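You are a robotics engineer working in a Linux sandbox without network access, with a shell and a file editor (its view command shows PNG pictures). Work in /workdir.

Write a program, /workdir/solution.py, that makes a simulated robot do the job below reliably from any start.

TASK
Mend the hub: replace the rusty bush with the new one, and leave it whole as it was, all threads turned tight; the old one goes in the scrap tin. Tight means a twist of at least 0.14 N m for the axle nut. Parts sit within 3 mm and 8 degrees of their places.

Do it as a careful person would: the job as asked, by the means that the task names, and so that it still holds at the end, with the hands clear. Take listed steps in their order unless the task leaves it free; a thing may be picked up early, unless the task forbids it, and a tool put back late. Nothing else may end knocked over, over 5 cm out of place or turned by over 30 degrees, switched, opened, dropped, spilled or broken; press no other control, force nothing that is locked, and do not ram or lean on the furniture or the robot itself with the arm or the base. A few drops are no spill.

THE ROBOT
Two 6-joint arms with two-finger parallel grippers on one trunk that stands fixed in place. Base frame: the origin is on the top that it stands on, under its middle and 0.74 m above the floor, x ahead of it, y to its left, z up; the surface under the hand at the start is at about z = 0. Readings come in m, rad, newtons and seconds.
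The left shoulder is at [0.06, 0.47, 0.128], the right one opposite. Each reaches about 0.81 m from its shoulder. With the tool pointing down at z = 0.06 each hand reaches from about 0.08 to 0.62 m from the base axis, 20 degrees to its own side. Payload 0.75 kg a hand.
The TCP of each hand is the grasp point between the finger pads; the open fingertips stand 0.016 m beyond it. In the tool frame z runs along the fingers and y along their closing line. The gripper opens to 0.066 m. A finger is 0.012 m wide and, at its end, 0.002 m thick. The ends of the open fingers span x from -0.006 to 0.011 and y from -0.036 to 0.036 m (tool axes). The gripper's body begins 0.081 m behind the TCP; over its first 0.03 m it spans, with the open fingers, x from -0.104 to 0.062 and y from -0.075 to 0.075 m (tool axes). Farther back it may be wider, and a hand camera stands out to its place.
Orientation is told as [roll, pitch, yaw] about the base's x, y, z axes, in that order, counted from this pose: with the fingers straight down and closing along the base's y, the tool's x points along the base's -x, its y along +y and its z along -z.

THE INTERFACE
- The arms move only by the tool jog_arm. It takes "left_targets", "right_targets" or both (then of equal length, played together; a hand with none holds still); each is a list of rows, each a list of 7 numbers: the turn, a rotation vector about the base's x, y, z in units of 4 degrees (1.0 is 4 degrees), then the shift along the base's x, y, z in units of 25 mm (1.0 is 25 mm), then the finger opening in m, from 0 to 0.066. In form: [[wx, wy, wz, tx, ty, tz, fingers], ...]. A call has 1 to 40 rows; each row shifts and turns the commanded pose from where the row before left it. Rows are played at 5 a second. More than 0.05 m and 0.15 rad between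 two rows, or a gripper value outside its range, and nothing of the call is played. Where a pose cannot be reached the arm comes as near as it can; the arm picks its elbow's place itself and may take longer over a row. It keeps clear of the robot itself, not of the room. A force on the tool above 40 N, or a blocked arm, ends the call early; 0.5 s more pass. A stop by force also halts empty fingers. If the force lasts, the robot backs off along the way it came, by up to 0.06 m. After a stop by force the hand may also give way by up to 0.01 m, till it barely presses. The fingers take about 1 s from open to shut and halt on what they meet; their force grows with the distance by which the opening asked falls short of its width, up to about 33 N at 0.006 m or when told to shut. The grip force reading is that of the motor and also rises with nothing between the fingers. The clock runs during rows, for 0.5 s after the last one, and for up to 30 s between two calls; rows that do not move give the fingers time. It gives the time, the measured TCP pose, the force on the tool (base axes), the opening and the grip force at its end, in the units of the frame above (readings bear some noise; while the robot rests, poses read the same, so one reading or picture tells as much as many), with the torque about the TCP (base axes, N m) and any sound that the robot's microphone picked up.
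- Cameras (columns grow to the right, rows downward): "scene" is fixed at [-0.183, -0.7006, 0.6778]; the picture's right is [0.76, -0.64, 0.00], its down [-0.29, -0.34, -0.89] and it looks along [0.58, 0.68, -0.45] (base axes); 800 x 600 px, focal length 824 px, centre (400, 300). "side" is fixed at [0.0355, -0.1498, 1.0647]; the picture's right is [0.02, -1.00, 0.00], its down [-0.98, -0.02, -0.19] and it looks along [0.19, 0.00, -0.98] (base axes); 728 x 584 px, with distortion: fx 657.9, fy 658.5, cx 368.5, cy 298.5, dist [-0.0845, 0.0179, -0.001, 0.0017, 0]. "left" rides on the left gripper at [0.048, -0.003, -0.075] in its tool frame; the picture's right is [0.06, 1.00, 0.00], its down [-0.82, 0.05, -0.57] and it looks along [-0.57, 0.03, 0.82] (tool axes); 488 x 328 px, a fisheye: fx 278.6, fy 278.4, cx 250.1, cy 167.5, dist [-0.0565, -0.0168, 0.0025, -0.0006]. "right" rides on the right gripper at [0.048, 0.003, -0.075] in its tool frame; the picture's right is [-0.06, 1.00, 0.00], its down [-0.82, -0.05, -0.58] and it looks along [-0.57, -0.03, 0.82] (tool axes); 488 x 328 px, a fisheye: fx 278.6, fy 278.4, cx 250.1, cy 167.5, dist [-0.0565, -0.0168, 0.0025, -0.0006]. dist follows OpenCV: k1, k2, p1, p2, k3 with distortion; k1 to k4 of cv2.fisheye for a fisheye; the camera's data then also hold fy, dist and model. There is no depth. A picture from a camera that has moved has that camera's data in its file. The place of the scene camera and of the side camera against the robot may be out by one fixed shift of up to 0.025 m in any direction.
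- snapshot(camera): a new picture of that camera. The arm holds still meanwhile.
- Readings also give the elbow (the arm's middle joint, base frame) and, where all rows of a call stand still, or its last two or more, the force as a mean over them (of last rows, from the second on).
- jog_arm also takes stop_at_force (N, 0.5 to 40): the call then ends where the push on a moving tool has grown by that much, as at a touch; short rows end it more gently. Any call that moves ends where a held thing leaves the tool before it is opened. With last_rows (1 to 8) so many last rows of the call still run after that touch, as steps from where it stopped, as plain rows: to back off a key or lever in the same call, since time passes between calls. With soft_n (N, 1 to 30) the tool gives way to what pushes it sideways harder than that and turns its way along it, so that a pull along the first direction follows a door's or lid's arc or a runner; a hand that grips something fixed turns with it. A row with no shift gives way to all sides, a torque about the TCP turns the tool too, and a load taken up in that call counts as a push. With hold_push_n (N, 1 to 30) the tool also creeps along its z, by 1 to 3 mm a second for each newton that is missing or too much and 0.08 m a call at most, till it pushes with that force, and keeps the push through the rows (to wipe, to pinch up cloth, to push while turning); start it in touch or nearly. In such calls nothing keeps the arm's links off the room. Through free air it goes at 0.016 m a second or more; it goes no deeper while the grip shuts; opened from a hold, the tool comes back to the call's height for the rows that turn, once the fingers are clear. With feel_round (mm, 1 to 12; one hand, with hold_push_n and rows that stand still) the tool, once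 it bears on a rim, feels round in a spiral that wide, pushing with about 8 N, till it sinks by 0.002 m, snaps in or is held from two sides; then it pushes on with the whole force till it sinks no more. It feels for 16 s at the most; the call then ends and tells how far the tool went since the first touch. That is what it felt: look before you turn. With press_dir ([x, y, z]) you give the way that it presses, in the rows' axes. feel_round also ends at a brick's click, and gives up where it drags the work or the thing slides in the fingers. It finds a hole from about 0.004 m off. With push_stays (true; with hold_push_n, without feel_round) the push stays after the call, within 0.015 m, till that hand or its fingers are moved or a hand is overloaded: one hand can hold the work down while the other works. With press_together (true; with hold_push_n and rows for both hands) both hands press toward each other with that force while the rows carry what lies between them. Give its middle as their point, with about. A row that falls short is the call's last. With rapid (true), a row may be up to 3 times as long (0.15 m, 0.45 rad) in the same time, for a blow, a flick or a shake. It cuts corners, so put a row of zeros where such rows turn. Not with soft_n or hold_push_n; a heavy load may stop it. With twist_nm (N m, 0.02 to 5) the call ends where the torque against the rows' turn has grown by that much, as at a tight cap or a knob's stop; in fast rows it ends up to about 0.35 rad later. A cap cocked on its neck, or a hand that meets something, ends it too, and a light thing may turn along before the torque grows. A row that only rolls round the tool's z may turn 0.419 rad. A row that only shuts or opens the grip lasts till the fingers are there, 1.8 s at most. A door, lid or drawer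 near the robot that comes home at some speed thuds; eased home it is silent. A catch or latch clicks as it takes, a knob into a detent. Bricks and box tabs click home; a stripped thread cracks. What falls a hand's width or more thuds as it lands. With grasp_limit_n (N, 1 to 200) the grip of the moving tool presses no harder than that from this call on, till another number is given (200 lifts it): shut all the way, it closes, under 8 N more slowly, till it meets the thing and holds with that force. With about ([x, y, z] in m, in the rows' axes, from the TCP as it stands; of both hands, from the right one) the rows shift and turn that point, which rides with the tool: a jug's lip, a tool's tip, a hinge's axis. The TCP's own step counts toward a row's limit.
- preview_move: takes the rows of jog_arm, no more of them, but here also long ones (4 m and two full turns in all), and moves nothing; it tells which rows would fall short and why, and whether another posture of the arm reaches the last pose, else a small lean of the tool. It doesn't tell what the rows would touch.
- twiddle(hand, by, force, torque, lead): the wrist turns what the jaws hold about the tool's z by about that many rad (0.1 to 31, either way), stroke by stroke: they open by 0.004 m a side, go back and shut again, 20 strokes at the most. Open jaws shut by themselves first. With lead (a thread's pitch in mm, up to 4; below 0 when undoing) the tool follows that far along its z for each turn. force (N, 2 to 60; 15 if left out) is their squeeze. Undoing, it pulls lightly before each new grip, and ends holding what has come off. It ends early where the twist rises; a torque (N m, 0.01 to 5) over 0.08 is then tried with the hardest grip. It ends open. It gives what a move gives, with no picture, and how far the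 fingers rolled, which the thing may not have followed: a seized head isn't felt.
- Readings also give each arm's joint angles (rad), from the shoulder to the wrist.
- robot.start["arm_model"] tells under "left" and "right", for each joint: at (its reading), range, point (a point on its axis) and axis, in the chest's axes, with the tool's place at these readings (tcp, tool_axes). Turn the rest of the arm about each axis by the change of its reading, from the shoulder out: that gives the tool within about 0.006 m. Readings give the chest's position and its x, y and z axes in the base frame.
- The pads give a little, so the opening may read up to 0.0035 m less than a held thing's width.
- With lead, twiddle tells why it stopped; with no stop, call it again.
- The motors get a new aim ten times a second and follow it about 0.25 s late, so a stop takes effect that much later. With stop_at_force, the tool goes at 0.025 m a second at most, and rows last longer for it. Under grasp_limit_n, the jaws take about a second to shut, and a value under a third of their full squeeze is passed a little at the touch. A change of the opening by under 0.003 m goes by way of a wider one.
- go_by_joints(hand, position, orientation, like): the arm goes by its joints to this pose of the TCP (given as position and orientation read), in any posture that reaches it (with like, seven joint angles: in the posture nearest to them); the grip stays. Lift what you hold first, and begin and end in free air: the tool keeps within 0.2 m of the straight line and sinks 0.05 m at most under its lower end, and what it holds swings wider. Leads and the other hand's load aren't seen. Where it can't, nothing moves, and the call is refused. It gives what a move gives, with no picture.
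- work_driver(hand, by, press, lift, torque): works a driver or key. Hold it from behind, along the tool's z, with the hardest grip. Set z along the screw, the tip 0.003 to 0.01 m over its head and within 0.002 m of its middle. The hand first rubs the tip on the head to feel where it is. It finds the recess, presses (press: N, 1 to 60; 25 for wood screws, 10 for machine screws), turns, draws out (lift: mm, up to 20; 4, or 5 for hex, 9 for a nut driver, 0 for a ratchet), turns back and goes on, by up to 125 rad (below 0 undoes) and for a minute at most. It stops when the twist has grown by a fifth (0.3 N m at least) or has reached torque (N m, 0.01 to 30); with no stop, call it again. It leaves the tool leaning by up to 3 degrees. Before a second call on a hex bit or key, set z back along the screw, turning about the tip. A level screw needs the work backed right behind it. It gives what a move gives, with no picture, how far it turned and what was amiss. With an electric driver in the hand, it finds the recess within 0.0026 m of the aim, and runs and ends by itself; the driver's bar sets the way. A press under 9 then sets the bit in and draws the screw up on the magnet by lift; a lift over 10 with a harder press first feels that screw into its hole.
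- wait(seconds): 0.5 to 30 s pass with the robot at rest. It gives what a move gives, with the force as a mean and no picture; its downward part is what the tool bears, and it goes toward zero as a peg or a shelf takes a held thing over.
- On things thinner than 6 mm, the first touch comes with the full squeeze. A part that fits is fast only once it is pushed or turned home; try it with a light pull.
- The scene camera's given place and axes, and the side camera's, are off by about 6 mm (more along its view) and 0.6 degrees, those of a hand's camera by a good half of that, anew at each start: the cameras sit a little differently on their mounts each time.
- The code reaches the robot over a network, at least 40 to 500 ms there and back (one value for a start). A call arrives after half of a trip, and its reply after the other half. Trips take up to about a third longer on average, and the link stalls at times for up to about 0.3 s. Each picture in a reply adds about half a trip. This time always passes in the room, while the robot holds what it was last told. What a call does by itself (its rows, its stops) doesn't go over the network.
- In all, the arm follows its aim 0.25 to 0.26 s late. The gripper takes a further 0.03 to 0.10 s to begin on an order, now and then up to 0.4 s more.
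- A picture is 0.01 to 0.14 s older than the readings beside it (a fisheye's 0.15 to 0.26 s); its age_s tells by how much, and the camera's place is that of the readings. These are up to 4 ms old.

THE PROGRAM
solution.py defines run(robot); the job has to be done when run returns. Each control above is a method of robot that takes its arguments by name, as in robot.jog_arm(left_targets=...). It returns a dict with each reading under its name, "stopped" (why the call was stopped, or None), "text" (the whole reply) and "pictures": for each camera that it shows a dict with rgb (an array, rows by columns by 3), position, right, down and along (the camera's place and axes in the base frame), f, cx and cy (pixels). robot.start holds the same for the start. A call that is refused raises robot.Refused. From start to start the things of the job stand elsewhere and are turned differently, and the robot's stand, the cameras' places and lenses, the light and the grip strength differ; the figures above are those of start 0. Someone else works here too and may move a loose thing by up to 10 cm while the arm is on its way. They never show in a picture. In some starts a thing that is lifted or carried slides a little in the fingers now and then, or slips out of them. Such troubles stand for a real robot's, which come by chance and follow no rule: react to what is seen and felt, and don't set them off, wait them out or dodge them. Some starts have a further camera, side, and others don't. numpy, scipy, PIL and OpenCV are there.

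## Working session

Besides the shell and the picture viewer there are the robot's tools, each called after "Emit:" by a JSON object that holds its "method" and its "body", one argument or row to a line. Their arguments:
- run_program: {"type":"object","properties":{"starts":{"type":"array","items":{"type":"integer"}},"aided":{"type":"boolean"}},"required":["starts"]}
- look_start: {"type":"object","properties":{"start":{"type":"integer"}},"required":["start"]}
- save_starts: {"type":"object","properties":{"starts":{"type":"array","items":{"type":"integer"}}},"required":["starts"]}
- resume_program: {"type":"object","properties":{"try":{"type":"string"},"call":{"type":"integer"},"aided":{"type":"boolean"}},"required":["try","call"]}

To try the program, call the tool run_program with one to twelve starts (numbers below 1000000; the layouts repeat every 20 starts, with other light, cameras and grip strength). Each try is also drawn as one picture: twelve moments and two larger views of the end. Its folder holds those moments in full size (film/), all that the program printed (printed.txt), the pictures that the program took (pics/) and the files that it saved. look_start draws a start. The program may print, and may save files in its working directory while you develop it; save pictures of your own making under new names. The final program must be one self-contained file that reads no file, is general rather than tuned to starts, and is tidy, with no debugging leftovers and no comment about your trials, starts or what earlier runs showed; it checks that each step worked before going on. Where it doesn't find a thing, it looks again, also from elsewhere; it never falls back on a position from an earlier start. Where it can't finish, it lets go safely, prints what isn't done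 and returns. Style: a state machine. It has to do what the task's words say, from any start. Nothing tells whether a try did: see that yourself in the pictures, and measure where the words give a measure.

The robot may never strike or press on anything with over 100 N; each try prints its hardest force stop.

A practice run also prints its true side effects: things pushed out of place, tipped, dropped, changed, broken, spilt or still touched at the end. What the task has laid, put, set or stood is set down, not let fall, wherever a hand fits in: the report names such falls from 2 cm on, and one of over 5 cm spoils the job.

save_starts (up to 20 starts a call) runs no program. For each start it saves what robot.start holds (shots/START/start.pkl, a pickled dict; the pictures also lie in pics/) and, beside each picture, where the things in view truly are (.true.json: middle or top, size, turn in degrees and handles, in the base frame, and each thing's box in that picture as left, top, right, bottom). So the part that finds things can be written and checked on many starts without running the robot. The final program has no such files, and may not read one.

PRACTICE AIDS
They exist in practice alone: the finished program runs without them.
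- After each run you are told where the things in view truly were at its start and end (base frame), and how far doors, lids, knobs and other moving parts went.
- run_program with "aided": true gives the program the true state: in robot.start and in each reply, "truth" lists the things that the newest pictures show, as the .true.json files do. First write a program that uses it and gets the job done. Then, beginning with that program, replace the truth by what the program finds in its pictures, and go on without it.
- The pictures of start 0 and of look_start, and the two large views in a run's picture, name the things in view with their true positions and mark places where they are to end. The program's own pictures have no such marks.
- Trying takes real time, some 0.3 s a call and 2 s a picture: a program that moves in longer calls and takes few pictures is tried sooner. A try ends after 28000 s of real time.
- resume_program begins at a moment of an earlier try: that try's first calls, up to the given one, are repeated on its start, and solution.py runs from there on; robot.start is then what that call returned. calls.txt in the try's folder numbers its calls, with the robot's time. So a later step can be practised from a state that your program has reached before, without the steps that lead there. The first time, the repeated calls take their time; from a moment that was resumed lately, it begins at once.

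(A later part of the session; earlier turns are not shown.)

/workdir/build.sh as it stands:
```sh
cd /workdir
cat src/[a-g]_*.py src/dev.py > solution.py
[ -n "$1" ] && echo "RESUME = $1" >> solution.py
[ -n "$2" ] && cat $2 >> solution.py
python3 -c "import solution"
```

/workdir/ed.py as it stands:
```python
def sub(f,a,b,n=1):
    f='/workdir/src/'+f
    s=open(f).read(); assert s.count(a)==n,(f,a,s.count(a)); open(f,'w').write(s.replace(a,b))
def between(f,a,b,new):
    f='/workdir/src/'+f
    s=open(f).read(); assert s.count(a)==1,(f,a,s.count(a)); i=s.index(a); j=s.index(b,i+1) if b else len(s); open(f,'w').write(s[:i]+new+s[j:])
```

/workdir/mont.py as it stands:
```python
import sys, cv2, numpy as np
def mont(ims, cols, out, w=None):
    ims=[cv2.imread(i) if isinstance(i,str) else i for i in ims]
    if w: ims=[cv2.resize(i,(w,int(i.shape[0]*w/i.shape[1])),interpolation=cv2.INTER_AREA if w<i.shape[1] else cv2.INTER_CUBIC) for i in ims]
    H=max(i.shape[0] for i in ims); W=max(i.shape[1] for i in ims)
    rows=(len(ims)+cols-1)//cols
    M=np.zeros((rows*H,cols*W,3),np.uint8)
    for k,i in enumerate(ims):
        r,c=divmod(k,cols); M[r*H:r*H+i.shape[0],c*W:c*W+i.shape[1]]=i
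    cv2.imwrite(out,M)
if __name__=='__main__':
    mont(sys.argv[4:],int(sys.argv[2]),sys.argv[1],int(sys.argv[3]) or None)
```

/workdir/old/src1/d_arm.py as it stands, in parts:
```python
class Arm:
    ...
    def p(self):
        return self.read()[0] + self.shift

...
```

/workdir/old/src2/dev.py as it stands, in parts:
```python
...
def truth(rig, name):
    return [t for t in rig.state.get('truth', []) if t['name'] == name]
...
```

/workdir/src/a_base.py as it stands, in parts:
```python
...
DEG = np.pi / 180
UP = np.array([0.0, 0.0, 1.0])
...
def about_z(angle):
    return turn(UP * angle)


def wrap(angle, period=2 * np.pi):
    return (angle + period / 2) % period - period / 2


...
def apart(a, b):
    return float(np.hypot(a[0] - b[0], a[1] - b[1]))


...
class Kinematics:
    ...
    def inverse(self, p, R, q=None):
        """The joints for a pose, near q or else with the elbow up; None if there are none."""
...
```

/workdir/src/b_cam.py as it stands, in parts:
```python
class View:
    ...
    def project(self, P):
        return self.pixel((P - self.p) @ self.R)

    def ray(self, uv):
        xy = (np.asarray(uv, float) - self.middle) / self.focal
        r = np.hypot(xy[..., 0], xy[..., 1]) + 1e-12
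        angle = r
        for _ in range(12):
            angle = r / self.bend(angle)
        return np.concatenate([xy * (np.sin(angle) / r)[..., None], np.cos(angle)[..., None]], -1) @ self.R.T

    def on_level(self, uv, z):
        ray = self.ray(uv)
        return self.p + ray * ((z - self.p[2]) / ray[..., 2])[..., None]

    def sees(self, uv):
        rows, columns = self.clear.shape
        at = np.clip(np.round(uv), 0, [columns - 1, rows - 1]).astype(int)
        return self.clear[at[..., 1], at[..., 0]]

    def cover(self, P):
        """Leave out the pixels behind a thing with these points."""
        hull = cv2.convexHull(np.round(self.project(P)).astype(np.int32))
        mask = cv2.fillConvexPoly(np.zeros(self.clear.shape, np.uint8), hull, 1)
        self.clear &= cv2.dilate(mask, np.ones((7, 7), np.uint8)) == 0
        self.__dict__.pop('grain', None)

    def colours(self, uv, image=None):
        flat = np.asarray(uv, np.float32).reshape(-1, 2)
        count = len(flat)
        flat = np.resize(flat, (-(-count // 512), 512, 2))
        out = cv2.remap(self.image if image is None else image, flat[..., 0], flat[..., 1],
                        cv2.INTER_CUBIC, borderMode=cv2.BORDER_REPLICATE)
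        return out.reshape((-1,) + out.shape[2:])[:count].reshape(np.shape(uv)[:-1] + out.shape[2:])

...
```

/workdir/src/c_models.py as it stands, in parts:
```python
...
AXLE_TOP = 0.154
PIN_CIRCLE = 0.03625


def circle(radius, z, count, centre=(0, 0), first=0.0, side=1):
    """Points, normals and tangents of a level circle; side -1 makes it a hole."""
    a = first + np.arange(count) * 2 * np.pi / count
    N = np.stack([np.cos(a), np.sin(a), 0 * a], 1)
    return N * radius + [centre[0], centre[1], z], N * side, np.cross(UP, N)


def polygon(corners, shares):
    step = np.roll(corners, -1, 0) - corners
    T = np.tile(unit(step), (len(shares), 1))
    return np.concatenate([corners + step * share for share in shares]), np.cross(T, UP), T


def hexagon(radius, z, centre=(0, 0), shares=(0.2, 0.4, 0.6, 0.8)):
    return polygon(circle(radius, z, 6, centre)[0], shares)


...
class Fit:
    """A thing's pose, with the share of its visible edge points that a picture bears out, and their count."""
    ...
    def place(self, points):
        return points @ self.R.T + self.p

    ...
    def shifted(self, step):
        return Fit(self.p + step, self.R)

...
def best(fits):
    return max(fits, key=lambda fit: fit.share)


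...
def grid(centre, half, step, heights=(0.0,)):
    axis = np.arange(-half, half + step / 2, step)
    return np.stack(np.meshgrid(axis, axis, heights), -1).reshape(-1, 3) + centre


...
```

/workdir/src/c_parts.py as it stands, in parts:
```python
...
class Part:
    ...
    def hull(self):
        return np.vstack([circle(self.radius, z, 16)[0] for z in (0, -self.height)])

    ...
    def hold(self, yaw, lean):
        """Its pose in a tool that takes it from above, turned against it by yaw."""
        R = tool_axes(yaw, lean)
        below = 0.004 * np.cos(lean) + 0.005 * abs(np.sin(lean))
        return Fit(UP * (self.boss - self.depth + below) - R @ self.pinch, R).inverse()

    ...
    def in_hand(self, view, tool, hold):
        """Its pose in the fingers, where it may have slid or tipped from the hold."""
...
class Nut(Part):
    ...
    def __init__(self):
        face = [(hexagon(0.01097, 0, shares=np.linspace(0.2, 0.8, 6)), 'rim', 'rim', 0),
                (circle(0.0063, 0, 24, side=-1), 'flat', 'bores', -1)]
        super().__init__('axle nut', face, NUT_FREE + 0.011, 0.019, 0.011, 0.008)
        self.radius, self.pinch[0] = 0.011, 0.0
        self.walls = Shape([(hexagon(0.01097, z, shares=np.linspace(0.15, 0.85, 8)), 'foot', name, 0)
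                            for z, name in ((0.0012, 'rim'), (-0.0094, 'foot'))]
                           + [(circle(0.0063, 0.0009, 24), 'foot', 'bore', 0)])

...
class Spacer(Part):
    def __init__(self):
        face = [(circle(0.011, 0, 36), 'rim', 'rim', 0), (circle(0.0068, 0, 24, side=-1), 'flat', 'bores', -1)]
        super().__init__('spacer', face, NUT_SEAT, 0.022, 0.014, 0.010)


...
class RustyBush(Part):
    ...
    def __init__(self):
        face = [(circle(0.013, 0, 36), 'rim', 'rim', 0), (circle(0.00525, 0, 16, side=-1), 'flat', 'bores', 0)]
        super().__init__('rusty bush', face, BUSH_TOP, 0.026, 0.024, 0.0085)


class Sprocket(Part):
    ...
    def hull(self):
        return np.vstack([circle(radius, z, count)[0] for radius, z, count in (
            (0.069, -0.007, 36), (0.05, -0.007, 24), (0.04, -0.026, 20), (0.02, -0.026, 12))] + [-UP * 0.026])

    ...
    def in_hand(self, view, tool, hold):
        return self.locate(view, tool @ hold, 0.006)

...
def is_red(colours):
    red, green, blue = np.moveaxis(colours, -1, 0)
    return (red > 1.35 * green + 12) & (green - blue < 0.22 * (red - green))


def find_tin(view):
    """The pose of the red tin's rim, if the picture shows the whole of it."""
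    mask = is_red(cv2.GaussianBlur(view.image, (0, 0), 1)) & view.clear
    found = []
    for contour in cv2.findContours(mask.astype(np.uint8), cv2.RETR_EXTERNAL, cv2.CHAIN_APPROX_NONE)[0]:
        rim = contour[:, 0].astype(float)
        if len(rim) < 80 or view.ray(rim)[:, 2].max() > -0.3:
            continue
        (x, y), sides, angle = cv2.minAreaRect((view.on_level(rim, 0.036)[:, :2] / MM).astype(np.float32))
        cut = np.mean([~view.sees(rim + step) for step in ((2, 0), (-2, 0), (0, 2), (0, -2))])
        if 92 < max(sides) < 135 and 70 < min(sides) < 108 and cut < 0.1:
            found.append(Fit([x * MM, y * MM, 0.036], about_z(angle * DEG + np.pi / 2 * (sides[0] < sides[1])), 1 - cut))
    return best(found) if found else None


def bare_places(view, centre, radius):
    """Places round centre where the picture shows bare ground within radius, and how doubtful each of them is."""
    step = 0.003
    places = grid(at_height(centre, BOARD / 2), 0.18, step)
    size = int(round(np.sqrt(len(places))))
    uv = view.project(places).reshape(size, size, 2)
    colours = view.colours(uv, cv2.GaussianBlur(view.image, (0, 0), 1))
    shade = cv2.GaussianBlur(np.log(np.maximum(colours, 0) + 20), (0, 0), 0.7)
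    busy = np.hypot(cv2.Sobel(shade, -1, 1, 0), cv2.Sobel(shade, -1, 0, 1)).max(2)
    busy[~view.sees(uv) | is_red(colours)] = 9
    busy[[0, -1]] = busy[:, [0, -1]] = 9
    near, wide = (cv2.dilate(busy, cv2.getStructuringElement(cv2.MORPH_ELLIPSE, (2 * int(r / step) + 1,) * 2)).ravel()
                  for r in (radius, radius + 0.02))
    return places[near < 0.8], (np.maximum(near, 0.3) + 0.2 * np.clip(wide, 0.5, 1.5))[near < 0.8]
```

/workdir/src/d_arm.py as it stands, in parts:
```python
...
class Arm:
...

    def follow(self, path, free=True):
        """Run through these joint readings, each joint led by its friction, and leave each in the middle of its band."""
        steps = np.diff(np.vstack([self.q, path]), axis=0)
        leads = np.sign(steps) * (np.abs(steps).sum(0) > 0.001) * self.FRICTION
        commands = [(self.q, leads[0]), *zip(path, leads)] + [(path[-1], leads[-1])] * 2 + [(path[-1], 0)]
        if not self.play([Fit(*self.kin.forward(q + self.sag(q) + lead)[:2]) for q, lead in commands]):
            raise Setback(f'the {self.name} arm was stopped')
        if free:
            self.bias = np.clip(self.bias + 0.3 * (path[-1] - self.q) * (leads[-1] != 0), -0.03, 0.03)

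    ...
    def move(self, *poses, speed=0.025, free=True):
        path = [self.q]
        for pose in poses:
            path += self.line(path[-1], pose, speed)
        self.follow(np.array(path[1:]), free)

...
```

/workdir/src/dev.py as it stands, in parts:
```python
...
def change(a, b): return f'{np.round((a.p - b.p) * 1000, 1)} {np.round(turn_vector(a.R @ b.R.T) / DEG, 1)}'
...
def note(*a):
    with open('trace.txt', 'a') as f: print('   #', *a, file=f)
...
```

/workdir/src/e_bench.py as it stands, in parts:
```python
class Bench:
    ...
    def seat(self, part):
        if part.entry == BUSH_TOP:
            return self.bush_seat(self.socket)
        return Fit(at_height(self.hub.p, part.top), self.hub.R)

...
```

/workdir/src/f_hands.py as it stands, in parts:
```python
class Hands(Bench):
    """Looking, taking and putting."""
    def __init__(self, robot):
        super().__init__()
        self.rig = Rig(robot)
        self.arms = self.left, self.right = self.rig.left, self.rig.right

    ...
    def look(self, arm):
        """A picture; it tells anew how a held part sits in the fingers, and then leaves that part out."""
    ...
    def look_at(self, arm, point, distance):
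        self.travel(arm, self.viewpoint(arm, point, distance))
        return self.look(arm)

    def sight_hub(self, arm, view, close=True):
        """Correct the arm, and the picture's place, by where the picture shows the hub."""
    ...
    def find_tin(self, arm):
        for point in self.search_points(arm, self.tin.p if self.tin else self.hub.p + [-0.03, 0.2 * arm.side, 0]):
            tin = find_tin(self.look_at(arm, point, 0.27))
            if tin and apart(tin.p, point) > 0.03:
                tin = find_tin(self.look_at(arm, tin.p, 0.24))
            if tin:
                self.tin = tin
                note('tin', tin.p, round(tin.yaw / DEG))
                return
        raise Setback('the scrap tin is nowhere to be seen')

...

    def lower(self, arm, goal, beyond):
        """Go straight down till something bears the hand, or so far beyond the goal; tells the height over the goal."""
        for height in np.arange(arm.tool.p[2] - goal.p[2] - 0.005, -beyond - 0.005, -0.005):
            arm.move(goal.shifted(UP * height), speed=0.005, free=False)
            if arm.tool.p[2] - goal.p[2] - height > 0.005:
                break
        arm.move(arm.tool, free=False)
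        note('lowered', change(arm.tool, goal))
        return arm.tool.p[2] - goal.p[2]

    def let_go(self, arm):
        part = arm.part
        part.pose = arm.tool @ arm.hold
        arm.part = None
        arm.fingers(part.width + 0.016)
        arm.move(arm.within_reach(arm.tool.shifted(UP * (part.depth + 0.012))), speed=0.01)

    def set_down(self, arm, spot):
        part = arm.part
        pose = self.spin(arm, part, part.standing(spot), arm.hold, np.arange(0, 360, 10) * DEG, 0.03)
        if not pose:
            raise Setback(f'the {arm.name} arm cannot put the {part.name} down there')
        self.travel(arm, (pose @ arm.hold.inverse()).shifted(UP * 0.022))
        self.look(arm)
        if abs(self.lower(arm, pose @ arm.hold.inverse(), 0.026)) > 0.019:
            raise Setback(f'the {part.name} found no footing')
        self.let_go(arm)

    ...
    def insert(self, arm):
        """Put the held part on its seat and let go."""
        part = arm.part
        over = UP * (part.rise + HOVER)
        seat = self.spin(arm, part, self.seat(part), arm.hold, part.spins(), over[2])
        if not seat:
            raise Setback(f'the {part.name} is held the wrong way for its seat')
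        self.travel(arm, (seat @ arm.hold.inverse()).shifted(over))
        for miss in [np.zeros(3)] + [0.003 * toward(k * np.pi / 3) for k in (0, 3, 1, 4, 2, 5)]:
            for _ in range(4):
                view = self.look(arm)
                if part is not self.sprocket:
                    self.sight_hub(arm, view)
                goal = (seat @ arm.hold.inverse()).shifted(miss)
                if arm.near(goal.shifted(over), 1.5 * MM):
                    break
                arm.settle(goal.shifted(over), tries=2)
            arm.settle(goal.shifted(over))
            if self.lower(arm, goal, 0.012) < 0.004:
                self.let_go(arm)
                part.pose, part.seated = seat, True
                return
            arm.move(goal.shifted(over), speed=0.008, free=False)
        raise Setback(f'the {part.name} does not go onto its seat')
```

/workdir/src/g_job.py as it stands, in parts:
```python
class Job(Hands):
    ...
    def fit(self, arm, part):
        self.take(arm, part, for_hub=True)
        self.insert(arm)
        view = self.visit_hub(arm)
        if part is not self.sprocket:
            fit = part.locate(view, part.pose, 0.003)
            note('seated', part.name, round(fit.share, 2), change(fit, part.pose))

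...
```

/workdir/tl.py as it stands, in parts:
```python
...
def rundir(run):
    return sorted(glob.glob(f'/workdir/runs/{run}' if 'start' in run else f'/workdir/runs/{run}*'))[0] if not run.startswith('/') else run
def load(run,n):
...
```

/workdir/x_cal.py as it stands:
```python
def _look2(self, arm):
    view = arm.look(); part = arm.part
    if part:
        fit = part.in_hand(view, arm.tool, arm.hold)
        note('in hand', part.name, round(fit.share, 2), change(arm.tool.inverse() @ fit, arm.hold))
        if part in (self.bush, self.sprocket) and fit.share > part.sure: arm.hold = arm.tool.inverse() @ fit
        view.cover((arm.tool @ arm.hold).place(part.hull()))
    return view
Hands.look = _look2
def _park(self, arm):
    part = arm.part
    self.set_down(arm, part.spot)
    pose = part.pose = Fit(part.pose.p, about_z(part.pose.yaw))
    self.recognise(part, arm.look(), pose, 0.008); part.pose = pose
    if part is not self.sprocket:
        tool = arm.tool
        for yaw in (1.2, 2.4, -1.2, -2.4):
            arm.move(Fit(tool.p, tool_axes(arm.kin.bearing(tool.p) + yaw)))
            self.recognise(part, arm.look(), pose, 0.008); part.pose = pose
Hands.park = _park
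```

```bash
cd /workdir; python3 - <<'EOF'
from ed import *
between('f_hands.py','    def lower(self','    def let_go','''    def lower(self, arm, goal, beyond):
        """Go straight down till something bears the hand, or so far beyond the goal; tells the height over the goal."""
        slack = arm.slack()
        for height in np.arange(arm.tool.p[2] - goal.p[2], -beyond - 2 * slack, -0.6 * slack)[1:]:
            arm.move(goal.shifted(UP * height), speed=0.005, free=False)
            if arm.tool.p[2] - goal.p[2] - height > slack:
                break
        arm.move(arm.tool.shifted(UP * 0.001), free=False)
        note('lowered', change(arm.tool, goal))
        return arm.tool.p[2] - goal.p[2]

''')
sub('f_hands.py','pose @ arm.hold.inverse(), 0.026)','pose @ arm.hold.inverse(), 0.02)')
sub('f_hands.py','self.lower(arm, goal, 0.012) < 0.004','self.lower(arm, goal, 0.004) < 0.0035')
sub('d_arm.py','for q, lead in commands]):\n','for q, lead in commands]) and free:\n')
sub('d_arm.py','''    def follow(self''','''    def slack(self):
        """How far the shoulder's friction can keep the tool from its height."""
        return self.FRICTION[1] * apart(self.tool.p, self.kin.shoulder)

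    def follow(self''')
sub('c_parts.py',"hexagon(0.01097, 0, shares=np.linspace(0.2, 0.8, 6))","hexagon(0.01047, 0, shares=np.linspace(0.2, 0.8, 6))")
sub('c_parts.py',"(circle(0.0063, 0, 24, side=-1), 'flat', 'bores', -1)]\n        super().__init__('axle","(circle(0.006, 0, 24, side=-1), 'flat', 'bores', -1)]\n        super().__init__('axle")
sub('c_parts.py',"circle(0.011, 0, 36), 'rim', 'rim', 0), (circle(0.0068,","circle(0.01084, 0, 36), 'rim', 'rim', 0), (circle(0.0067,")
EOF
ls runs/020_start13/ck*; ./build.sh "('020',114)" x_cal.py
```

```text
runs/020_start13/ck0019_take_off_nut.pkl
runs/020_start13/ck0114_take_off_spacer.pkl
```

Emit:
{"method": "resume_program", "body": {
  "try": "020_start13",
  "call": 114,
  "aided": true
}}

```text
start 13: the program ran to its end; ended at 560 s after 114 calls; force stops 0; side effects: rh worn is still touched; picture: runs/021_start13/film.png
truly, at the start (base frame, m): rear wheel hub middle [0.321, 0.059, 0.083], turned -94.0 degrees; bush middle [0.256, 0.188, 0.024], turned 72.0 degrees; gold sprocket middle [0.321, 0.059, 0.105], turned -94.0 degrees; axle spacer middle [0.321, 0.059, 0.132], turned -94.0 degrees; axle nut middle [0.321, 0.059, 0.144], turned -94.0 degrees; tin top [0.349, 0.226, 0.016], turned 104.0 degrees; scrap tin middle [0.349, 0.226, 0.027], turned 104.0 degrees; grey job board middle [0.345, 0.027, 0.01], turned -89.0 degrees; orange t-shirt middle [0.458, 0.447, 0.044], its own corners (two of the hem, then the upper outer ends) [[0.552, 0.455, 0.003], [0.448, 0.429, 0.002], [0.539, 0.576, 0.012], [0.527, 0.388, 0.001]], the middle of its top edge [0.348, 0.479, 0.005], 12% lying open; rear hub leaflet middle [0.609, 0.025, 0.133], turned -90.0 degrees
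truly, at the end (base frame, m): rear wheel hub middle [0.321, 0.059, 0.083], turned -94.0 degrees; bush middle [0.345, 0.031, 0.09], turned -94.0 degrees; bush middle [0.349, 0.083, 0.09], turned -94.0 degrees; bush middle [0.256, 0.188, 0.024], turned 72.0 degrees; bush middle [0.293, 0.035, 0.09], turned -94.0 degrees; gold sprocket middle [0.33, -0.172, 0.033], turned -110.0 degrees; axle spacer middle [0.159, 0.223, 0.007], turned -110.0 degrees; axle nut middle [0.27, 0.365, 0.006], turned -150.0 degrees; rusty bush middle [0.183, -0.057, 0.179], turned -117.0 degrees; tin top [0.349, 0.226, 0.016], turned 104.0 degrees; brake pad carton middle [0.285, -0.48, 0.011], turned -90.0 degrees; grey job board middle [0.345, 0.027, 0.01], turned -89.0 degrees; spark plug carton middle [0.215, -0.48, 0.012], turned -90.0 degrees; fork seal carton middle [0.368, -0.48, 0.01], turned -90.0 degrees; green flat box left back ear middle [0.264, -0.59, 0.002], turned to 0.0 degrees (shut 90.0, open 0.0); green flat box left side middle [0.158, -0.589, 0.002], turned to 0.0 degrees (shut 90.0, open 0.0)
truly, parts that move: green flat box left back ear turns from 90 (shut) to 0 (open) degrees: 0 at the start, 0 to 0 on the way, 0 at the end; green flat box left side turns from 90 (shut) to 0 (open) degrees: 0 at the start, 0 to 0 on the way, 0 at the end; green flat box left lid wing turns from 90 (shut) to 0 (open) degrees: 0 at the start, 0 to 0 on the way, 0 at the end; green flat box left front ear turns from 90 (shut) to 0 (open) degrees: -0 at the start, -0 to -0 on the way, -0 at the end; green flat box back wall turns from 90 (shut) to 0 (open) degrees: -0 at the start, -0 to -0 on the way, -0 at the end; green flat box lid turns from 90 (shut) to 0 (open) degrees: 0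 at the start, 0 to 0 on the way, 0 at the end
[228] scrap_rusty_bush: the scrap tin is nowhere to be seen
```

```bash
cd /workdir; sed -n '/^126 /,$p' runs/021_start13/trace.txt | cut -c1-150; python3 mont.py v/a.png 5 390 $(ls runs/021_start13/snap*.png | tail -25)
```

```text
126 308 l [329.4  43.1 175.8] [ -0.1   0.7 -53.5] F [ 3 -5 -1] Tz 0.0 gap 20.9    
127 snap30 l
   # in hand spacer 0.87 [-0.3  0.1  1. ] [ 0.2  0.9 -0. ]
128 315 l [161.1 210.8  45.6] [  0.1   0.7 -69.7] F [ 0  1 -2] Tz -0.02 gap 20.9    
129 snap31 l
   # in hand spacer 0.79 [0.1 0.1 0.2] [-0.  1. -0.]
130 318 l [161.  210.2  42.7] [ -0.2   0.5 -70. ] F [ 1 -1 -1] Tz -0.04 gap 20.9    
131 320 l [162.  209.3  42.6] [ -0.    0.2 -70. ] F [-1  2  0] Tz 0.02 gap 20.9    
132 322 l [161.8 210.9  38.5] [  0.1   0.6 -69.6] F [ 0 -1 -5] Tz -0.04 gap 20.9    
133 324 l [162.2 210.7  37.9] [ -0.2   0.3 -69.8] F [ 0  2 -1] Tz -0.03 gap 20.9    
134 326 l [161.8 212.1  34.4] [  0.    0.8 -69.8] F [ 1 -3 -3] Tz -0.04 gap 20.9    
135 328 l [161.6 210.9  34.5] [ -0.1   0.5 -69.7] F [-1  4  0] Tz 0.02 gap 20.9    
136 330 l [161.4 211.1  30.9] [ -0.    0.6 -69.8] F [ 0  0 -4] Tz 0.05 gap 20.9    
137 332 l [161.1 210.6  30.3] [ -0.    0.3 -69.7] F [0 0 0] Tz 0.07 gap 20.9    
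138 334 l [160.8 211.   27.2] [ -0.1   0.7 -69.9] F [ 2 -5 -3] Tz -0.01 gap 20.9    
139 336 l [161.8 209.8  27. ] [ -0.1   0.2 -70. ] F [-1  1  2] Tz -0.07 gap 20.9    
140 338 l [161.9 210.   24.3] [ -0.    0.5 -69.7] F [ 0  0 -3] Tz 0.08 gap 20.9    
141 340 l [162.1 209.7  23.8] [ -0.2   0.2 -69.8] F [0 0 2] Tz 0.04 gap 20.9    
142 342 l [162.2 209.4  22.5] [  0.    0.2 -69.9] F [-2  4  5] Tz 0.04 gap 20.9    
143 344 l [162.5 208.9  21.4] [  0.1   0.  -69.9] F [-2  5  9] Tz 0.01 gap 20.9    
144 347 l [162.6 208.7  19.6] [  0.1  -0.2 -69.9] F [-1  2  7] Tz 0.03 gap 20.9    
145 349 l [162.5 208.5  19.6] [  0.1  -0.3 -69.9] F [-2 10 14] Tz -0.01 gap 20.9    
146 351 l [163.8 207.8  21. ] [  0.2  -0.6 -70. ] F [ 2 -3  2] Tz 0.06 gap 20.9    
   # lowered [ 2.8 -2.7 -4.3] [-0.8 -0.6 -0.3]
147 352 l [164.1 208.   21. ] [  0.2  -0.6 -70.1] F [-1  2 -1] Tz 0.02 gap 37.7    
148 355 l [166.1 208.3  42.7] [  0.2  -0.6 -70.1] F [1 0 0] Tz 0.03 gap 37.7    
149 snap32 l
   # recognise spacer 0.85 [-0.1 -0.2  1.6] [-0.2  0.1 -0. ]
150 360 l [167.  208.3  40.9] [ 0.4 -0.1  0.7] F [ 1  0 -2] Tz 0.05 gap 37.7    
151 snap33 l
   # recognise spacer 0.85 [-0.6 -0.3  2.2] [ 0.2 -0.1  0. ]
152 365 l [166.2 207.5  44.8] [-0.4  0.3 69.6] F [-1  2 -1] Tz 0.06 gap 37.7    
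153 snap34 l
   # recognise spacer 0.75 [-0.2 -0.9  2.3] [0.2 0.1 0. ]
154 375 l [166.9 208.9  40.2] [  -0.3    0.2 -136.8] F [-1  3  2] Tz -0.05 gap 37.7    
155 376 l [166.3 208.5  40.3] [  -0.3    0.  -136.8] F [-1  2  0] Tz -0.08 gap 37.7    
156 snap35 l
   # recognise spacer 0.92 [ 0.3 -0.2  1.9] [-0.   0.3 -0. ]
157 381 l [166.8 207.1  43.5] [  0.2   0.3 154.3] F [ 1 -3  2] Tz -0.03 gap 37.7    
158 snap36 l
   # recognise spacer 0.87 [ 0.1 -0.4  1.6] [ 0.1 -0.   0. ]
   # ===== take_off_sprocket at call 158
159 391 l [280.6 398.8 247.2] [ 0.1  0.  -0. ] F [-5  1 -6] Tz -0.02 gap 37.7    
160 393 l [280.6 398.8 248. ] [ 0.   0.2 -0. ] F [ 4 -2  0] Tz 0.02 gap 37.7    
161 397 r [ 219.1 -264.   251.2] [-0.   0.1 52.9] F [-2 -2 -3] Tz 0.0 gap 66.1    
162 snap37 r
   # spot sprocket [ 0.3369 -0.1856  0.006 ]
163 403 r [310.7   6.  193.1] [  0.1 -15.4  62.3] F [-5 -9 -2] Tz -0.04 gap 66.1    
164 snap38 r
   # hub 0.93 168 [-0.1 -0.3  0.1] [0. 0. 0.]
165 405 r [310.7   6.4 192.9] [  0.  -15.4  62.3] F [-2 -4  0] Tz 0.03 gap 62.1    
166 408 r [326.9  45.  150. ] [  0.1 -23.8  66.3] F [-1  0  0] Tz 0.0 gap 62.1    
167 snap39 r
   # hub 0.9 125 [-0.2  2.4 -0.7] [0.1 0.1 0.2]
168 412 r [327.7  44.5 130.4] [  0.  -24.   66.4] F [3 6 2] Tz 0.03 gap 62.1    
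169 414 r [327.9  42.6 130.6] [ -0.2 -23.5  66.1] F [2 3 1] Tz -0.04 gap 62.1    
170 416 r [327.5  42.9 130.8] [ -0.2 -23.6  66.5] F [1 5 2] Tz 0.01 gap 62.1    
171 418 r [327.   43.  130.6] [ -0.1 -23.5  66.5] F [3 6 1] Tz -0.02 gap 41.2    
172 420 r [326.4  42.7 135. ] [ -0.  -23.2  66.4] F [-2 -2 -6] Tz 0.02 gap 41.2    
173 425 r [326.4  41.8 204.3] [ -0.1 -22.5  66.3] F [-3 -9 -6] Tz -0.03 gap 41.2    
174 snap40 r
   # in hand sprocket 0.9 [-0.1 -0.1  0.6] [-0.1 -0.7 -0.1]
175 432 r [ 333.3 -186.8   72.4] [ -0.1 -22.2  50. ] F [-1  0 -5] Tz 0.02 gap 41.2    
176 snap41 r
   # in hand sprocket 0.9 [-0.   0.1  0. ] [ 0.1  0.2 -0. ]
177 435 r [ 332.7 -188.    66.2] [ -0.  -22.3  50.3] F [ 1  2 -4] Tz -0.06 gap 41.2    
178 437 r [ 334.2 -187.3   66.8] [ -0.1 -22.8  50.4] F [ 1  2 -1] Tz 0.03 gap 41.2    
179 439 r [ 335.2 -188.1   62.3] [ -0.1 -22.6  50. ] F [ 1  1 -4] Tz 0.03 gap 41.2    
180 441 r [ 334.7 -188.3   60.9] [ -0.1 -22.8  50. ] F [-1 -2 -4] Tz 0.08 gap 41.2    
181 443 r [ 334.5 -187.3   56.6] [  0.1 -22.6  50. ] F [-2 -2 -5] Tz 0.03 gap 41.2    
182 445 r [ 335.5 -186.6   56.7] [  0.1 -23.2  49.8] F [3 3 0] Tz -0.02 gap 41.2    
183 447 r [ 336.2 -186.8   54.8] [ -0.1 -23.4  50. ] F [4 4 3] Tz -0.03 gap 41.2    
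184 449 r [ 336.5 -186.3   54.9] [ -0.1 -23.6  49.9] F [-1 -3  3] Tz 0.0 gap 41.2    
185 451 r [ 337.3 -185.3   54.5] [ -0.2 -24.1  50.1] F [ 0 -1  5] Tz -0.06 gap 41.2    
186 453 r [ 336.9 -185.5   54.6] [ -0.2 -24.   50. ] F [ 0  1 -2] Tz 0.01 gap 41.2    
   # lowered [1.8 2.1 1.5] [ 0.6 -0.7 -0.1]
187 455 r [ 336.9 -185.4   54.7] [ -0.2 -24.   50. ] F [ 0  1 -1] Tz 0.08 gap 58.3    
188 457 r [ 336.6 -185.5   78.7] [ -0.2 -24.3  50.1] F [0 1 0] Tz 0.01 gap 58.3    
189 snap42 r
   # recognise sprocket 0.88 [-0.7 -1.2  0.5] [-0.3  0.1  0.1]
   # ===== find_rusty_bush at call 189
190 463 r [ 278.8 -399.2  251. ] [ 0.3 -0.1  0.1] F [-3 -1 -2] Tz 0.01 gap 58.3    
191 470 l [321.3  58.2 197.6] [ -0.2  -0.5 -58.1] F [-6  9 -4] Tz 0.0 gap 37.7    
192 snap43 l
   # hub 0.8 334 [-0.3 -0.2  2.3] [-0.1  0.1 -0.1]
   # rust [ 0.26 -0.03 -0.02 -0.02]
   # ===== scrap_rusty_bush at call 192
193 476 l [319.2 247.3 178.4] [  0.1   0.5 -41.2] F [ 5 -5  1] Tz 0.01 gap 37.7    
194 snap44 l
   # tin [0.3549 0.2118 0.036 ] 104
195 481 l [323.   58.5 194.4] [  0.1  -0.2 -57.6] F [ 2 -3  2] Tz -0.01 gap 37.7    
196 snap45 l
   # hub 0.9 302 [-0.1  0.1  0.2] [-0.1 -0.1 -0.1]
197 484 l [323.3  58.2 194. ] [  0.1  -0.1 -57.5] F [ 1 -2  1] Tz 0.01 gap 45.8    
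198 487 l [305.1  69.5 126.7] [ -0.    0.  -53.7] F [ 2 -4  2] Tz 0.07 gap 45.8    
199 snap46 l
   # hub 0.86 157 [-1.   1.3 -1.3] [-0.3 -0.3  0.1]
200 490 l [306.3  69.8 109.9] [ -0.1  -0.  -53.8] F [-1  2 -2] Tz 0.01 gap 45.8    
201 492 l [306.3  69.8 110.1] [ -0.1  -0.1 -53.8] F [ 1 -1  0] Tz -0.01 gap 25.0    
202 494 l [306.7  69.5 116.5] [ -0.1  -0.  -53.8] F [-2  1 -3] Tz 0.04 gap 25.0    
203 497 l [306.3  69.8 138.8] [ -0.1   0.1 -53.8] F [ 1 -1 -3] Tz 0.01 gap 25.0    
204 snap47 l
   # in hand rusty bush 0.8 [-1.3 -0.   3.3] [-0.6  0.9 -0. ]
205 502 l [360.3 212.2 196.4] [  0.    0.2 -41.1] F [-1  2 -4] Tz -0.01 gap 25.0    
206 snap48 l
   # in hand rusty bush 0.85 [-1.6  0.1  3.7] [-0.4  0.7 -0. ]
207 506 l [384.7 239.7 196.4] [  0.1   0.  -35.8] F [ 3 -3  0] Tz -0.02 gap 25.0    
208 snap49 l
   # in hand rusty bush 0.83 [-1.8  0.1  4.1] [-0.7  0.4  0. ]
209 511 l [384.5 121.3 198.1] [  0.2  -0.1 -47.4] F [-7  7 -5] Tz 0.0 gap 25.0    
210 snap50 l
   # in hand rusty bush 0.9 [-1.4  0.   3.3] [-0.4  0.6  0. ]
211 517 l [384.9 358.6 195.6] [ -0.1   0.1 -19.1] F [ 6 -2  3] Tz 0.01 gap 25.0    
212 snap51 l
   # in hand rusty bush 1.0 [-1.  0.  3.] [-0.7  0.8  0. ]
213 521 l [363.4 206.9 198. ] [  0.    0.2 -41.7] F [-1  1 -2] Tz -0.03 gap 25.0    
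214 snap52 l
   # in hand rusty bush 0.8 [-1.4  0.1  3.4] [-0.6  0.9 -0. ]
215 527 l [205.  239.  195.6] [  0.    0.5 -58.9] F [ 2 -3 -3] Tz 0.01 gap 25.0    
216 snap53 l
   # in hand rusty bush 0.88 [-3.4  0.2  6.5] [ 0.1  0.4 -0. ]
217 531 l [204.  118.  197.5] [ -0.   -0.1 -68.2] F [ 0  1 -2] Tz 0.02 gap 25.0    
218 snap54 l
   # in hand rusty bush 0.93 [-3.   0.2  5.8] [ 0.4  0.9 -0. ]
219 536 l [361.5 204.7 197.7] [  0.   -0.2 -41.5] F [ 0  1 -3] Tz -0.01 gap 25.0    
220 snap55 l
   # in hand rusty bush 0.88 [-1.6  0.1  3.8] [-0.5  0.6 -0. ]
221 542 l [364.5  25.4 202.8] [ -0.1 -10.9 -55.9] F [-2  2  0] Tz 0.02 gap 25.0    
222 snap56 l
   # in hand rusty bush 0.98 [-3.2  0.2  6.2] [ 0.   0.7 -0. ]
223 548 l [232.  339.4 191.6] [ -0.1  10.1 -38.2] F [ 4 -2  0] Tz 0.03 gap 25.0    
224 snap57 l
   # in hand rusty bush 0.95 [-1.4  0.1  3.6] [-0.4  0.5 -0. ]
225 555 l [202.5  -1.6 199.5] [  0.2  -0.2 -73.6] F [ 1 -3  2] Tz 0.04 gap 25.0    
226 snap58 l
   # in hand rusty bush 0.8 [-1.6  0.1  3.9] [ 0.3  0.4 -0. ]
227 559 l [191.7 -73.  196.2] [ -0.1 -15.4 -76.4] F [1 0 2] Tz 0.0 gap 25.0    
228 snap59 l
   # in hand rusty bush 0.83 [-2.8  0.2  5.6] [ 0.3  0.7 -0. ]
   # scrap_rusty_bush: the scrap tin is nowhere to be seen
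```

View /workdir/v/a.png

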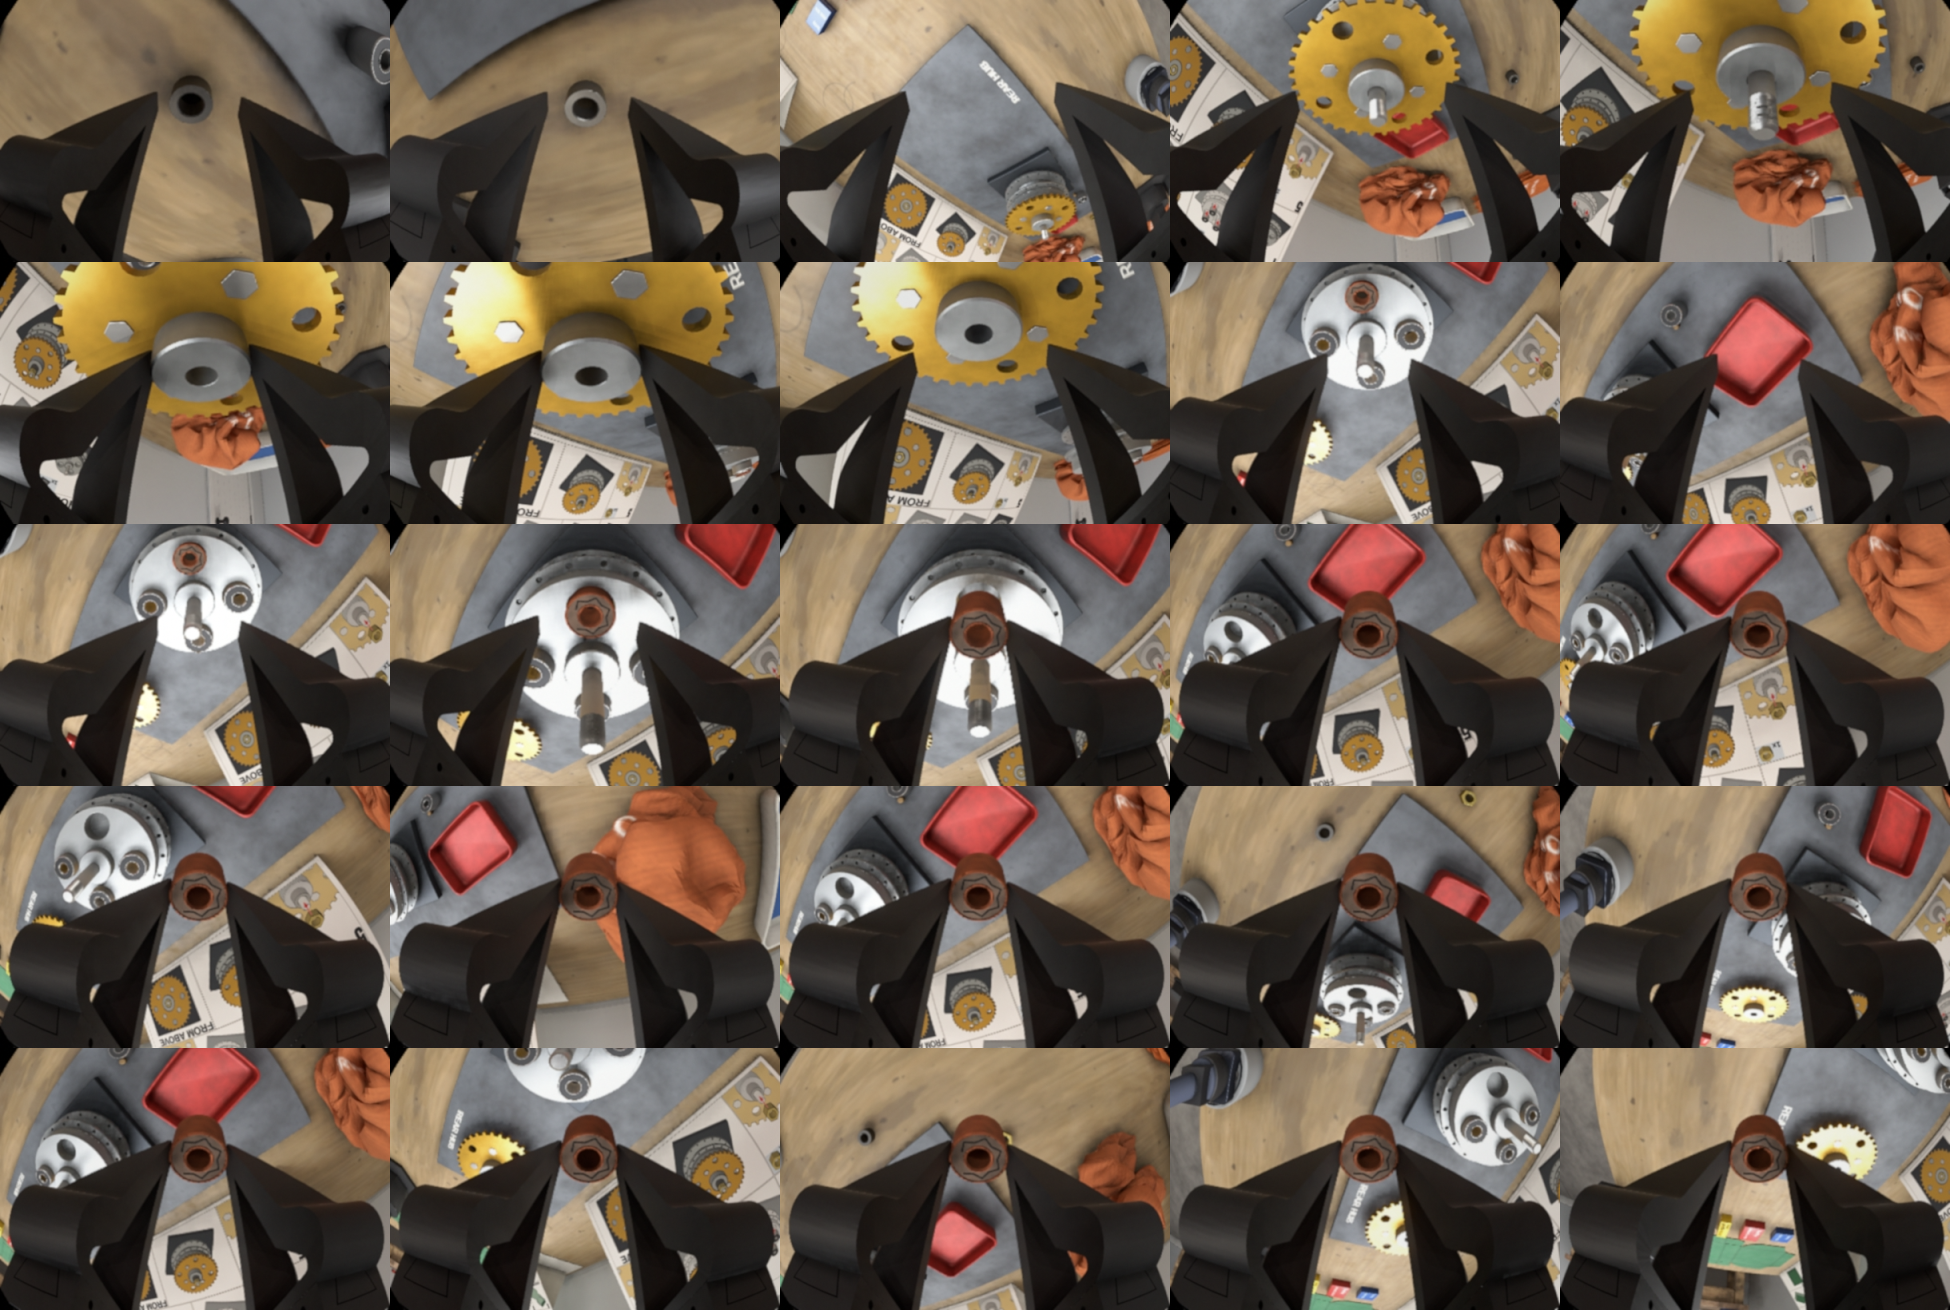

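```bash
cd /workdir; python3 - <<'EOF'
from ed import *
between('c_parts.py','def find_tin','def bare_places','''def tin_outline(margin):
    corners = np.array([(1, 1, 0), (-1, 1, 0), (-1, -1, 0), (1, -1, 0)]) * (np.array([0.055, 0.0425, 0]) + margin)
    return polygon(corners, np.linspace(0.2, 0.8, 5))[0]


def find_tin(view):
    """The pose of the red tin's rim, if the picture shows most of it."""
    red = (is_red(cv2.GaussianBlur(view.image, (0, 0), 1)) & view.clear).astype(np.uint8)
    image = cv2.GaussianBlur(red.astype(np.float32), (0, 0), 1.5)
    _, _, sizes, middles = cv2.connectedComponentsWithStats(red)
    inner, outer = tin_outline(-0.007), tin_outline(0.007)
    fits = []
    for middle in middles[1:][(sizes[1:, 4] > 800) & (view.ray(middles[1:])[:, 2] < -0.6)]:
        places = grid(view.on_level(middle, TIN_TOP), 0.03, 0.004)
        for yaw in np.arange(0, 180, 7.5) * DEG:
            a, b = (view.project(points @ about_z(yaw).T + places[:, None]) for points in (inner, outer))
            seen = view.sees(a) & view.sees(b)
            gain = (view.colours(a, image) - view.colours(b, image)) * seen
            score = gain.sum(1) / np.maximum(seen.sum(1), 0.7 * len(inner))
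            fits.append(Fit(places[score > score.max() - 0.02].mean(0), about_z(yaw), score.max()))
    return best(fits) if fits and best(fits).share > 0.72 else None


''')
sub('c_models.py','PIN_CIRCLE = 0.03625\n','PIN_CIRCLE = 0.03625\nTIN_TOP = 0.04\n')
sub('c_parts.py',"[(circle(0.013, 0, 36), 'rim', 'rim', 0), (circle(0.00525, 0, 16, side=-1)","[(circle(0.0125, 0, 36), 'rim', 'rim', 0), (circle(0.00505, 0, 16, side=-1)")
EOF
cat > t.py <<'EOF'
from tl import *
t0=time.time(); k=0
for run in ('015_start5','015_start7','015_start8','015_start10','015_start16','015_start19','021'):
    out=[]
    for f in sorted(glob.glob(rundir(run)+'/snap*.pkl')):
        n=int(f[-7:-4]); v=load(run,n)
        if v.meta.get('part')=='rusty bush': v.cover((Fit(*v.meta['tool'])@Fit(*v.meta['hold'])).place(RustyBush().hull()))
        t=v.truth.get('scrap tin'); fit=find_tin(v); k+=1
        if fit: out.append(f"{n}:{fit.share:.2f} {np.round((fit.p-t['centre'])[:2]*1000).astype(int) if t else 'FALSE'} {wrap(fit.yaw/DEG-t['yaw'],180) if t else 0:.0f}")
    print(run,' | '.join(out))
print((time.time()-t0)/k)
EOF
python3 t.py
```

```text
015_start5 0:0.91 [-7 -8] -2 | 2:0.74 [ 13 -25] -2 | 13:1.00 [-15  -5] -2 | 14:0.99 [-5 -3] -2
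015_start7 0:0.86 [ -5 -19] -4 | 2:0.83 [ 13 -58] -4 | 3:0.74 [ -1 -37] 86 | 11:0.85 [-11   2] -11 | 12:0.98 [-6 -1] 4
015_start8 0:0.85 [ 0 -6] 1 | 2:0.83 [ 11 -30] 1 | 12:0.96 [0 0] 1 | 13:0.87 [ -5 -20] -89
015_start10 0:0.76 [-10  -7] 0 | 2:0.98 [ 22 -19] 0 | 3:0.75 [ 24 -18] 0 | 13:0.84 [-7 14] 0 | 14:0.74 [ 4 18] -8 | 15:1.00 [-4  0] 0 | 16:0.76 [-6 22] 0
015_start16 0:0.97 [-3  4] 6 | 11:0.98 [5 4] -2 | 12:1.00 [6 0] -2
015_start19 0:0.86 [20  2] -4 | 13:0.84 [-9  1] 4 | 14:0.93 [6 3] -4
021 44:1.00 [  6 -12] 1 | 48:0.93 [  9 -17] 1 | 49:0.91 [  8 -17] -6 | 51:0.85 [  4 -11] 1 | 52:0.88 [  7 -15] -14 | 54:0.73 [  0 -21] 8 | 55:0.86 [  7 -16] -14 | 57:0.80 [  8 -11] 1
0.06182699026884856
```

```bash
cd /workdir; python3 - <<'EOF'
from ed import *
sub('f_hands.py','''            if tin and apart(tin.p, point) > 0.03:
                tin = find_tin(self.look_at(arm, tin.p, 0.24))
''','''            if tin and apart(tin.p, point) > 0.015:
                tin = find_tin(self.look_at(arm, tin.p, 0.27))
''')
sub('f_hands.py','''            if self.lower(arm, goal, 0.004) < 0.0035:
''','''            height = self.lower(arm, goal, 0.004)
            if height < 0.006 and part is not self.sprocket:
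                self.sight_hub(arm, self.look(arm))
                height = (arm.tool @ arm.hold).p[2] - seat.p[2]
                note('seen height', round(height * 1000, 1))
            if height < 0.004:
''')
EOF
cat > x_cal.py <<'EOF'
def _look2(self, arm):
    view = arm.look(); part = arm.part
    if part:
        fit = part.in_hand(view, arm.tool, arm.hold)
        note('in hand', part.name, round(fit.share, 2), change(arm.tool.inverse() @ fit, arm.hold))
        if fit.share > 0.6: arm.hold = arm.tool.inverse() @ fit
        view.cover((arm.tool @ arm.hold).place(part.hull()))
    return view
Hands.look = _look2
for _p in (Part, NewBush): _p.sure = 0.7
EOF
./build.sh "('021',192)" x_cal.py
```

```text
(no output)
```

Emit:
{"method": "resume_program", "body": {
  "try": "021_start13",
  "call": 192,
  "aided": true
}}

```text
start 13: the program ran to its end; ended at 541 s after 32 calls; force stops 0; side effects: none; picture: runs/022_start13/film.png
truly, at the start (base frame, m): rear wheel hub middle [0.321, 0.059, 0.083], turned -94.0 degrees; bush middle [0.256, 0.188, 0.024], turned 72.0 degrees; gold sprocket middle [0.321, 0.059, 0.105], turned -94.0 degrees; axle spacer middle [0.321, 0.059, 0.132], turned -94.0 degrees; axle nut middle [0.321, 0.059, 0.144], turned -94.0 degrees; tin top [0.349, 0.226, 0.016], turned 104.0 degrees; scrap tin middle [0.349, 0.226, 0.027], turned 104.0 degrees; grey job board middle [0.345, 0.027, 0.01], turned -89.0 degrees; orange t-shirt middle [0.458, 0.447, 0.044], its own corners (two of the hem, then the upper outer ends) [[0.552, 0.455, 0.003], [0.448, 0.429, 0.002], [0.539, 0.576, 0.012], [0.527, 0.388, 0.001]], the middle of its top edge [0.348, 0.479, 0.005], 12% lying open; rear hub leaflet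 middle [0.609, 0.025, 0.133], turned -90.0 degrees
truly, at the end (base frame, m): rear wheel hub middle [0.321, 0.059, 0.083], turned -94.0 degrees; bush middle [0.345, 0.031, 0.09], turned -94.0 degrees; bush middle [0.349, 0.083, 0.09], turned -94.0 degrees; bush middle [0.256, 0.188, 0.024], turned 72.0 degrees; bush middle [0.293, 0.035, 0.09], turned -94.0 degrees; gold sprocket middle [0.33, -0.172, 0.033], turned -110.0 degrees; axle spacer middle [0.159, 0.223, 0.007], turned -110.0 degrees; axle nut middle [0.27, 0.365, 0.006], turned -150.0 degrees; rusty bush middle [0.357, 0.218, 0.028], turned -69.0 degrees; tin top [0.35, 0.225, 0.016], turned 104.0 degrees; scrap tin middle [0.35, 0.225, 0.027], turned 104.0 degrees; grey job board middle [0.345, 0.027, 0.01], turned -89.0 degrees; brake pad carton middle [0.285, -0.48, 0.011], turned -90.0 degrees; spark plug carton middle [0.215, -0.48, 0.012], turned -90.0 degrees; fork seal carton middle [0.368, -0.48, 0.01], turned -90.0 degrees; orange t-shirt middle [0.458, 0.447, 0.044], its own corners (two of the hem, then the upper outer ends) [[0.552, 0.455, 0.003], [0.448, 0.429, 0.002], [0.539, 0.576, 0.012], [0.527, 0.388, 0.001]], the middle of its top edge [0.348, 0.479, 0.005], 12% lying open
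truly, parts that move: green flat box left back ear turns from 90 (shut) to 0 (open) degrees: 0 at the start, 0 to 0 on the way, 0 at the end; green flat box left side turns from 90 (shut) to 0 (open) degrees: 0 at the start, 0 to 0 on the way, 0 at the end; green flat box left lid wing turns from 90 (shut) to 0 (open) degrees: 0 at the start, 0 to 0 on the way, 0 at the end; green flat box left front ear turns from 90 (shut) to 0 (open) degrees: -0 at the start, -0 to -0 on the way, -0 at the end; green flat box back wall turns from 90 (shut) to 0 (open) degrees: -0 at the start, -0 to -0 on the way, -0 at the end
[224] fit_new_bush: the left arm has no way to take the new bush
```

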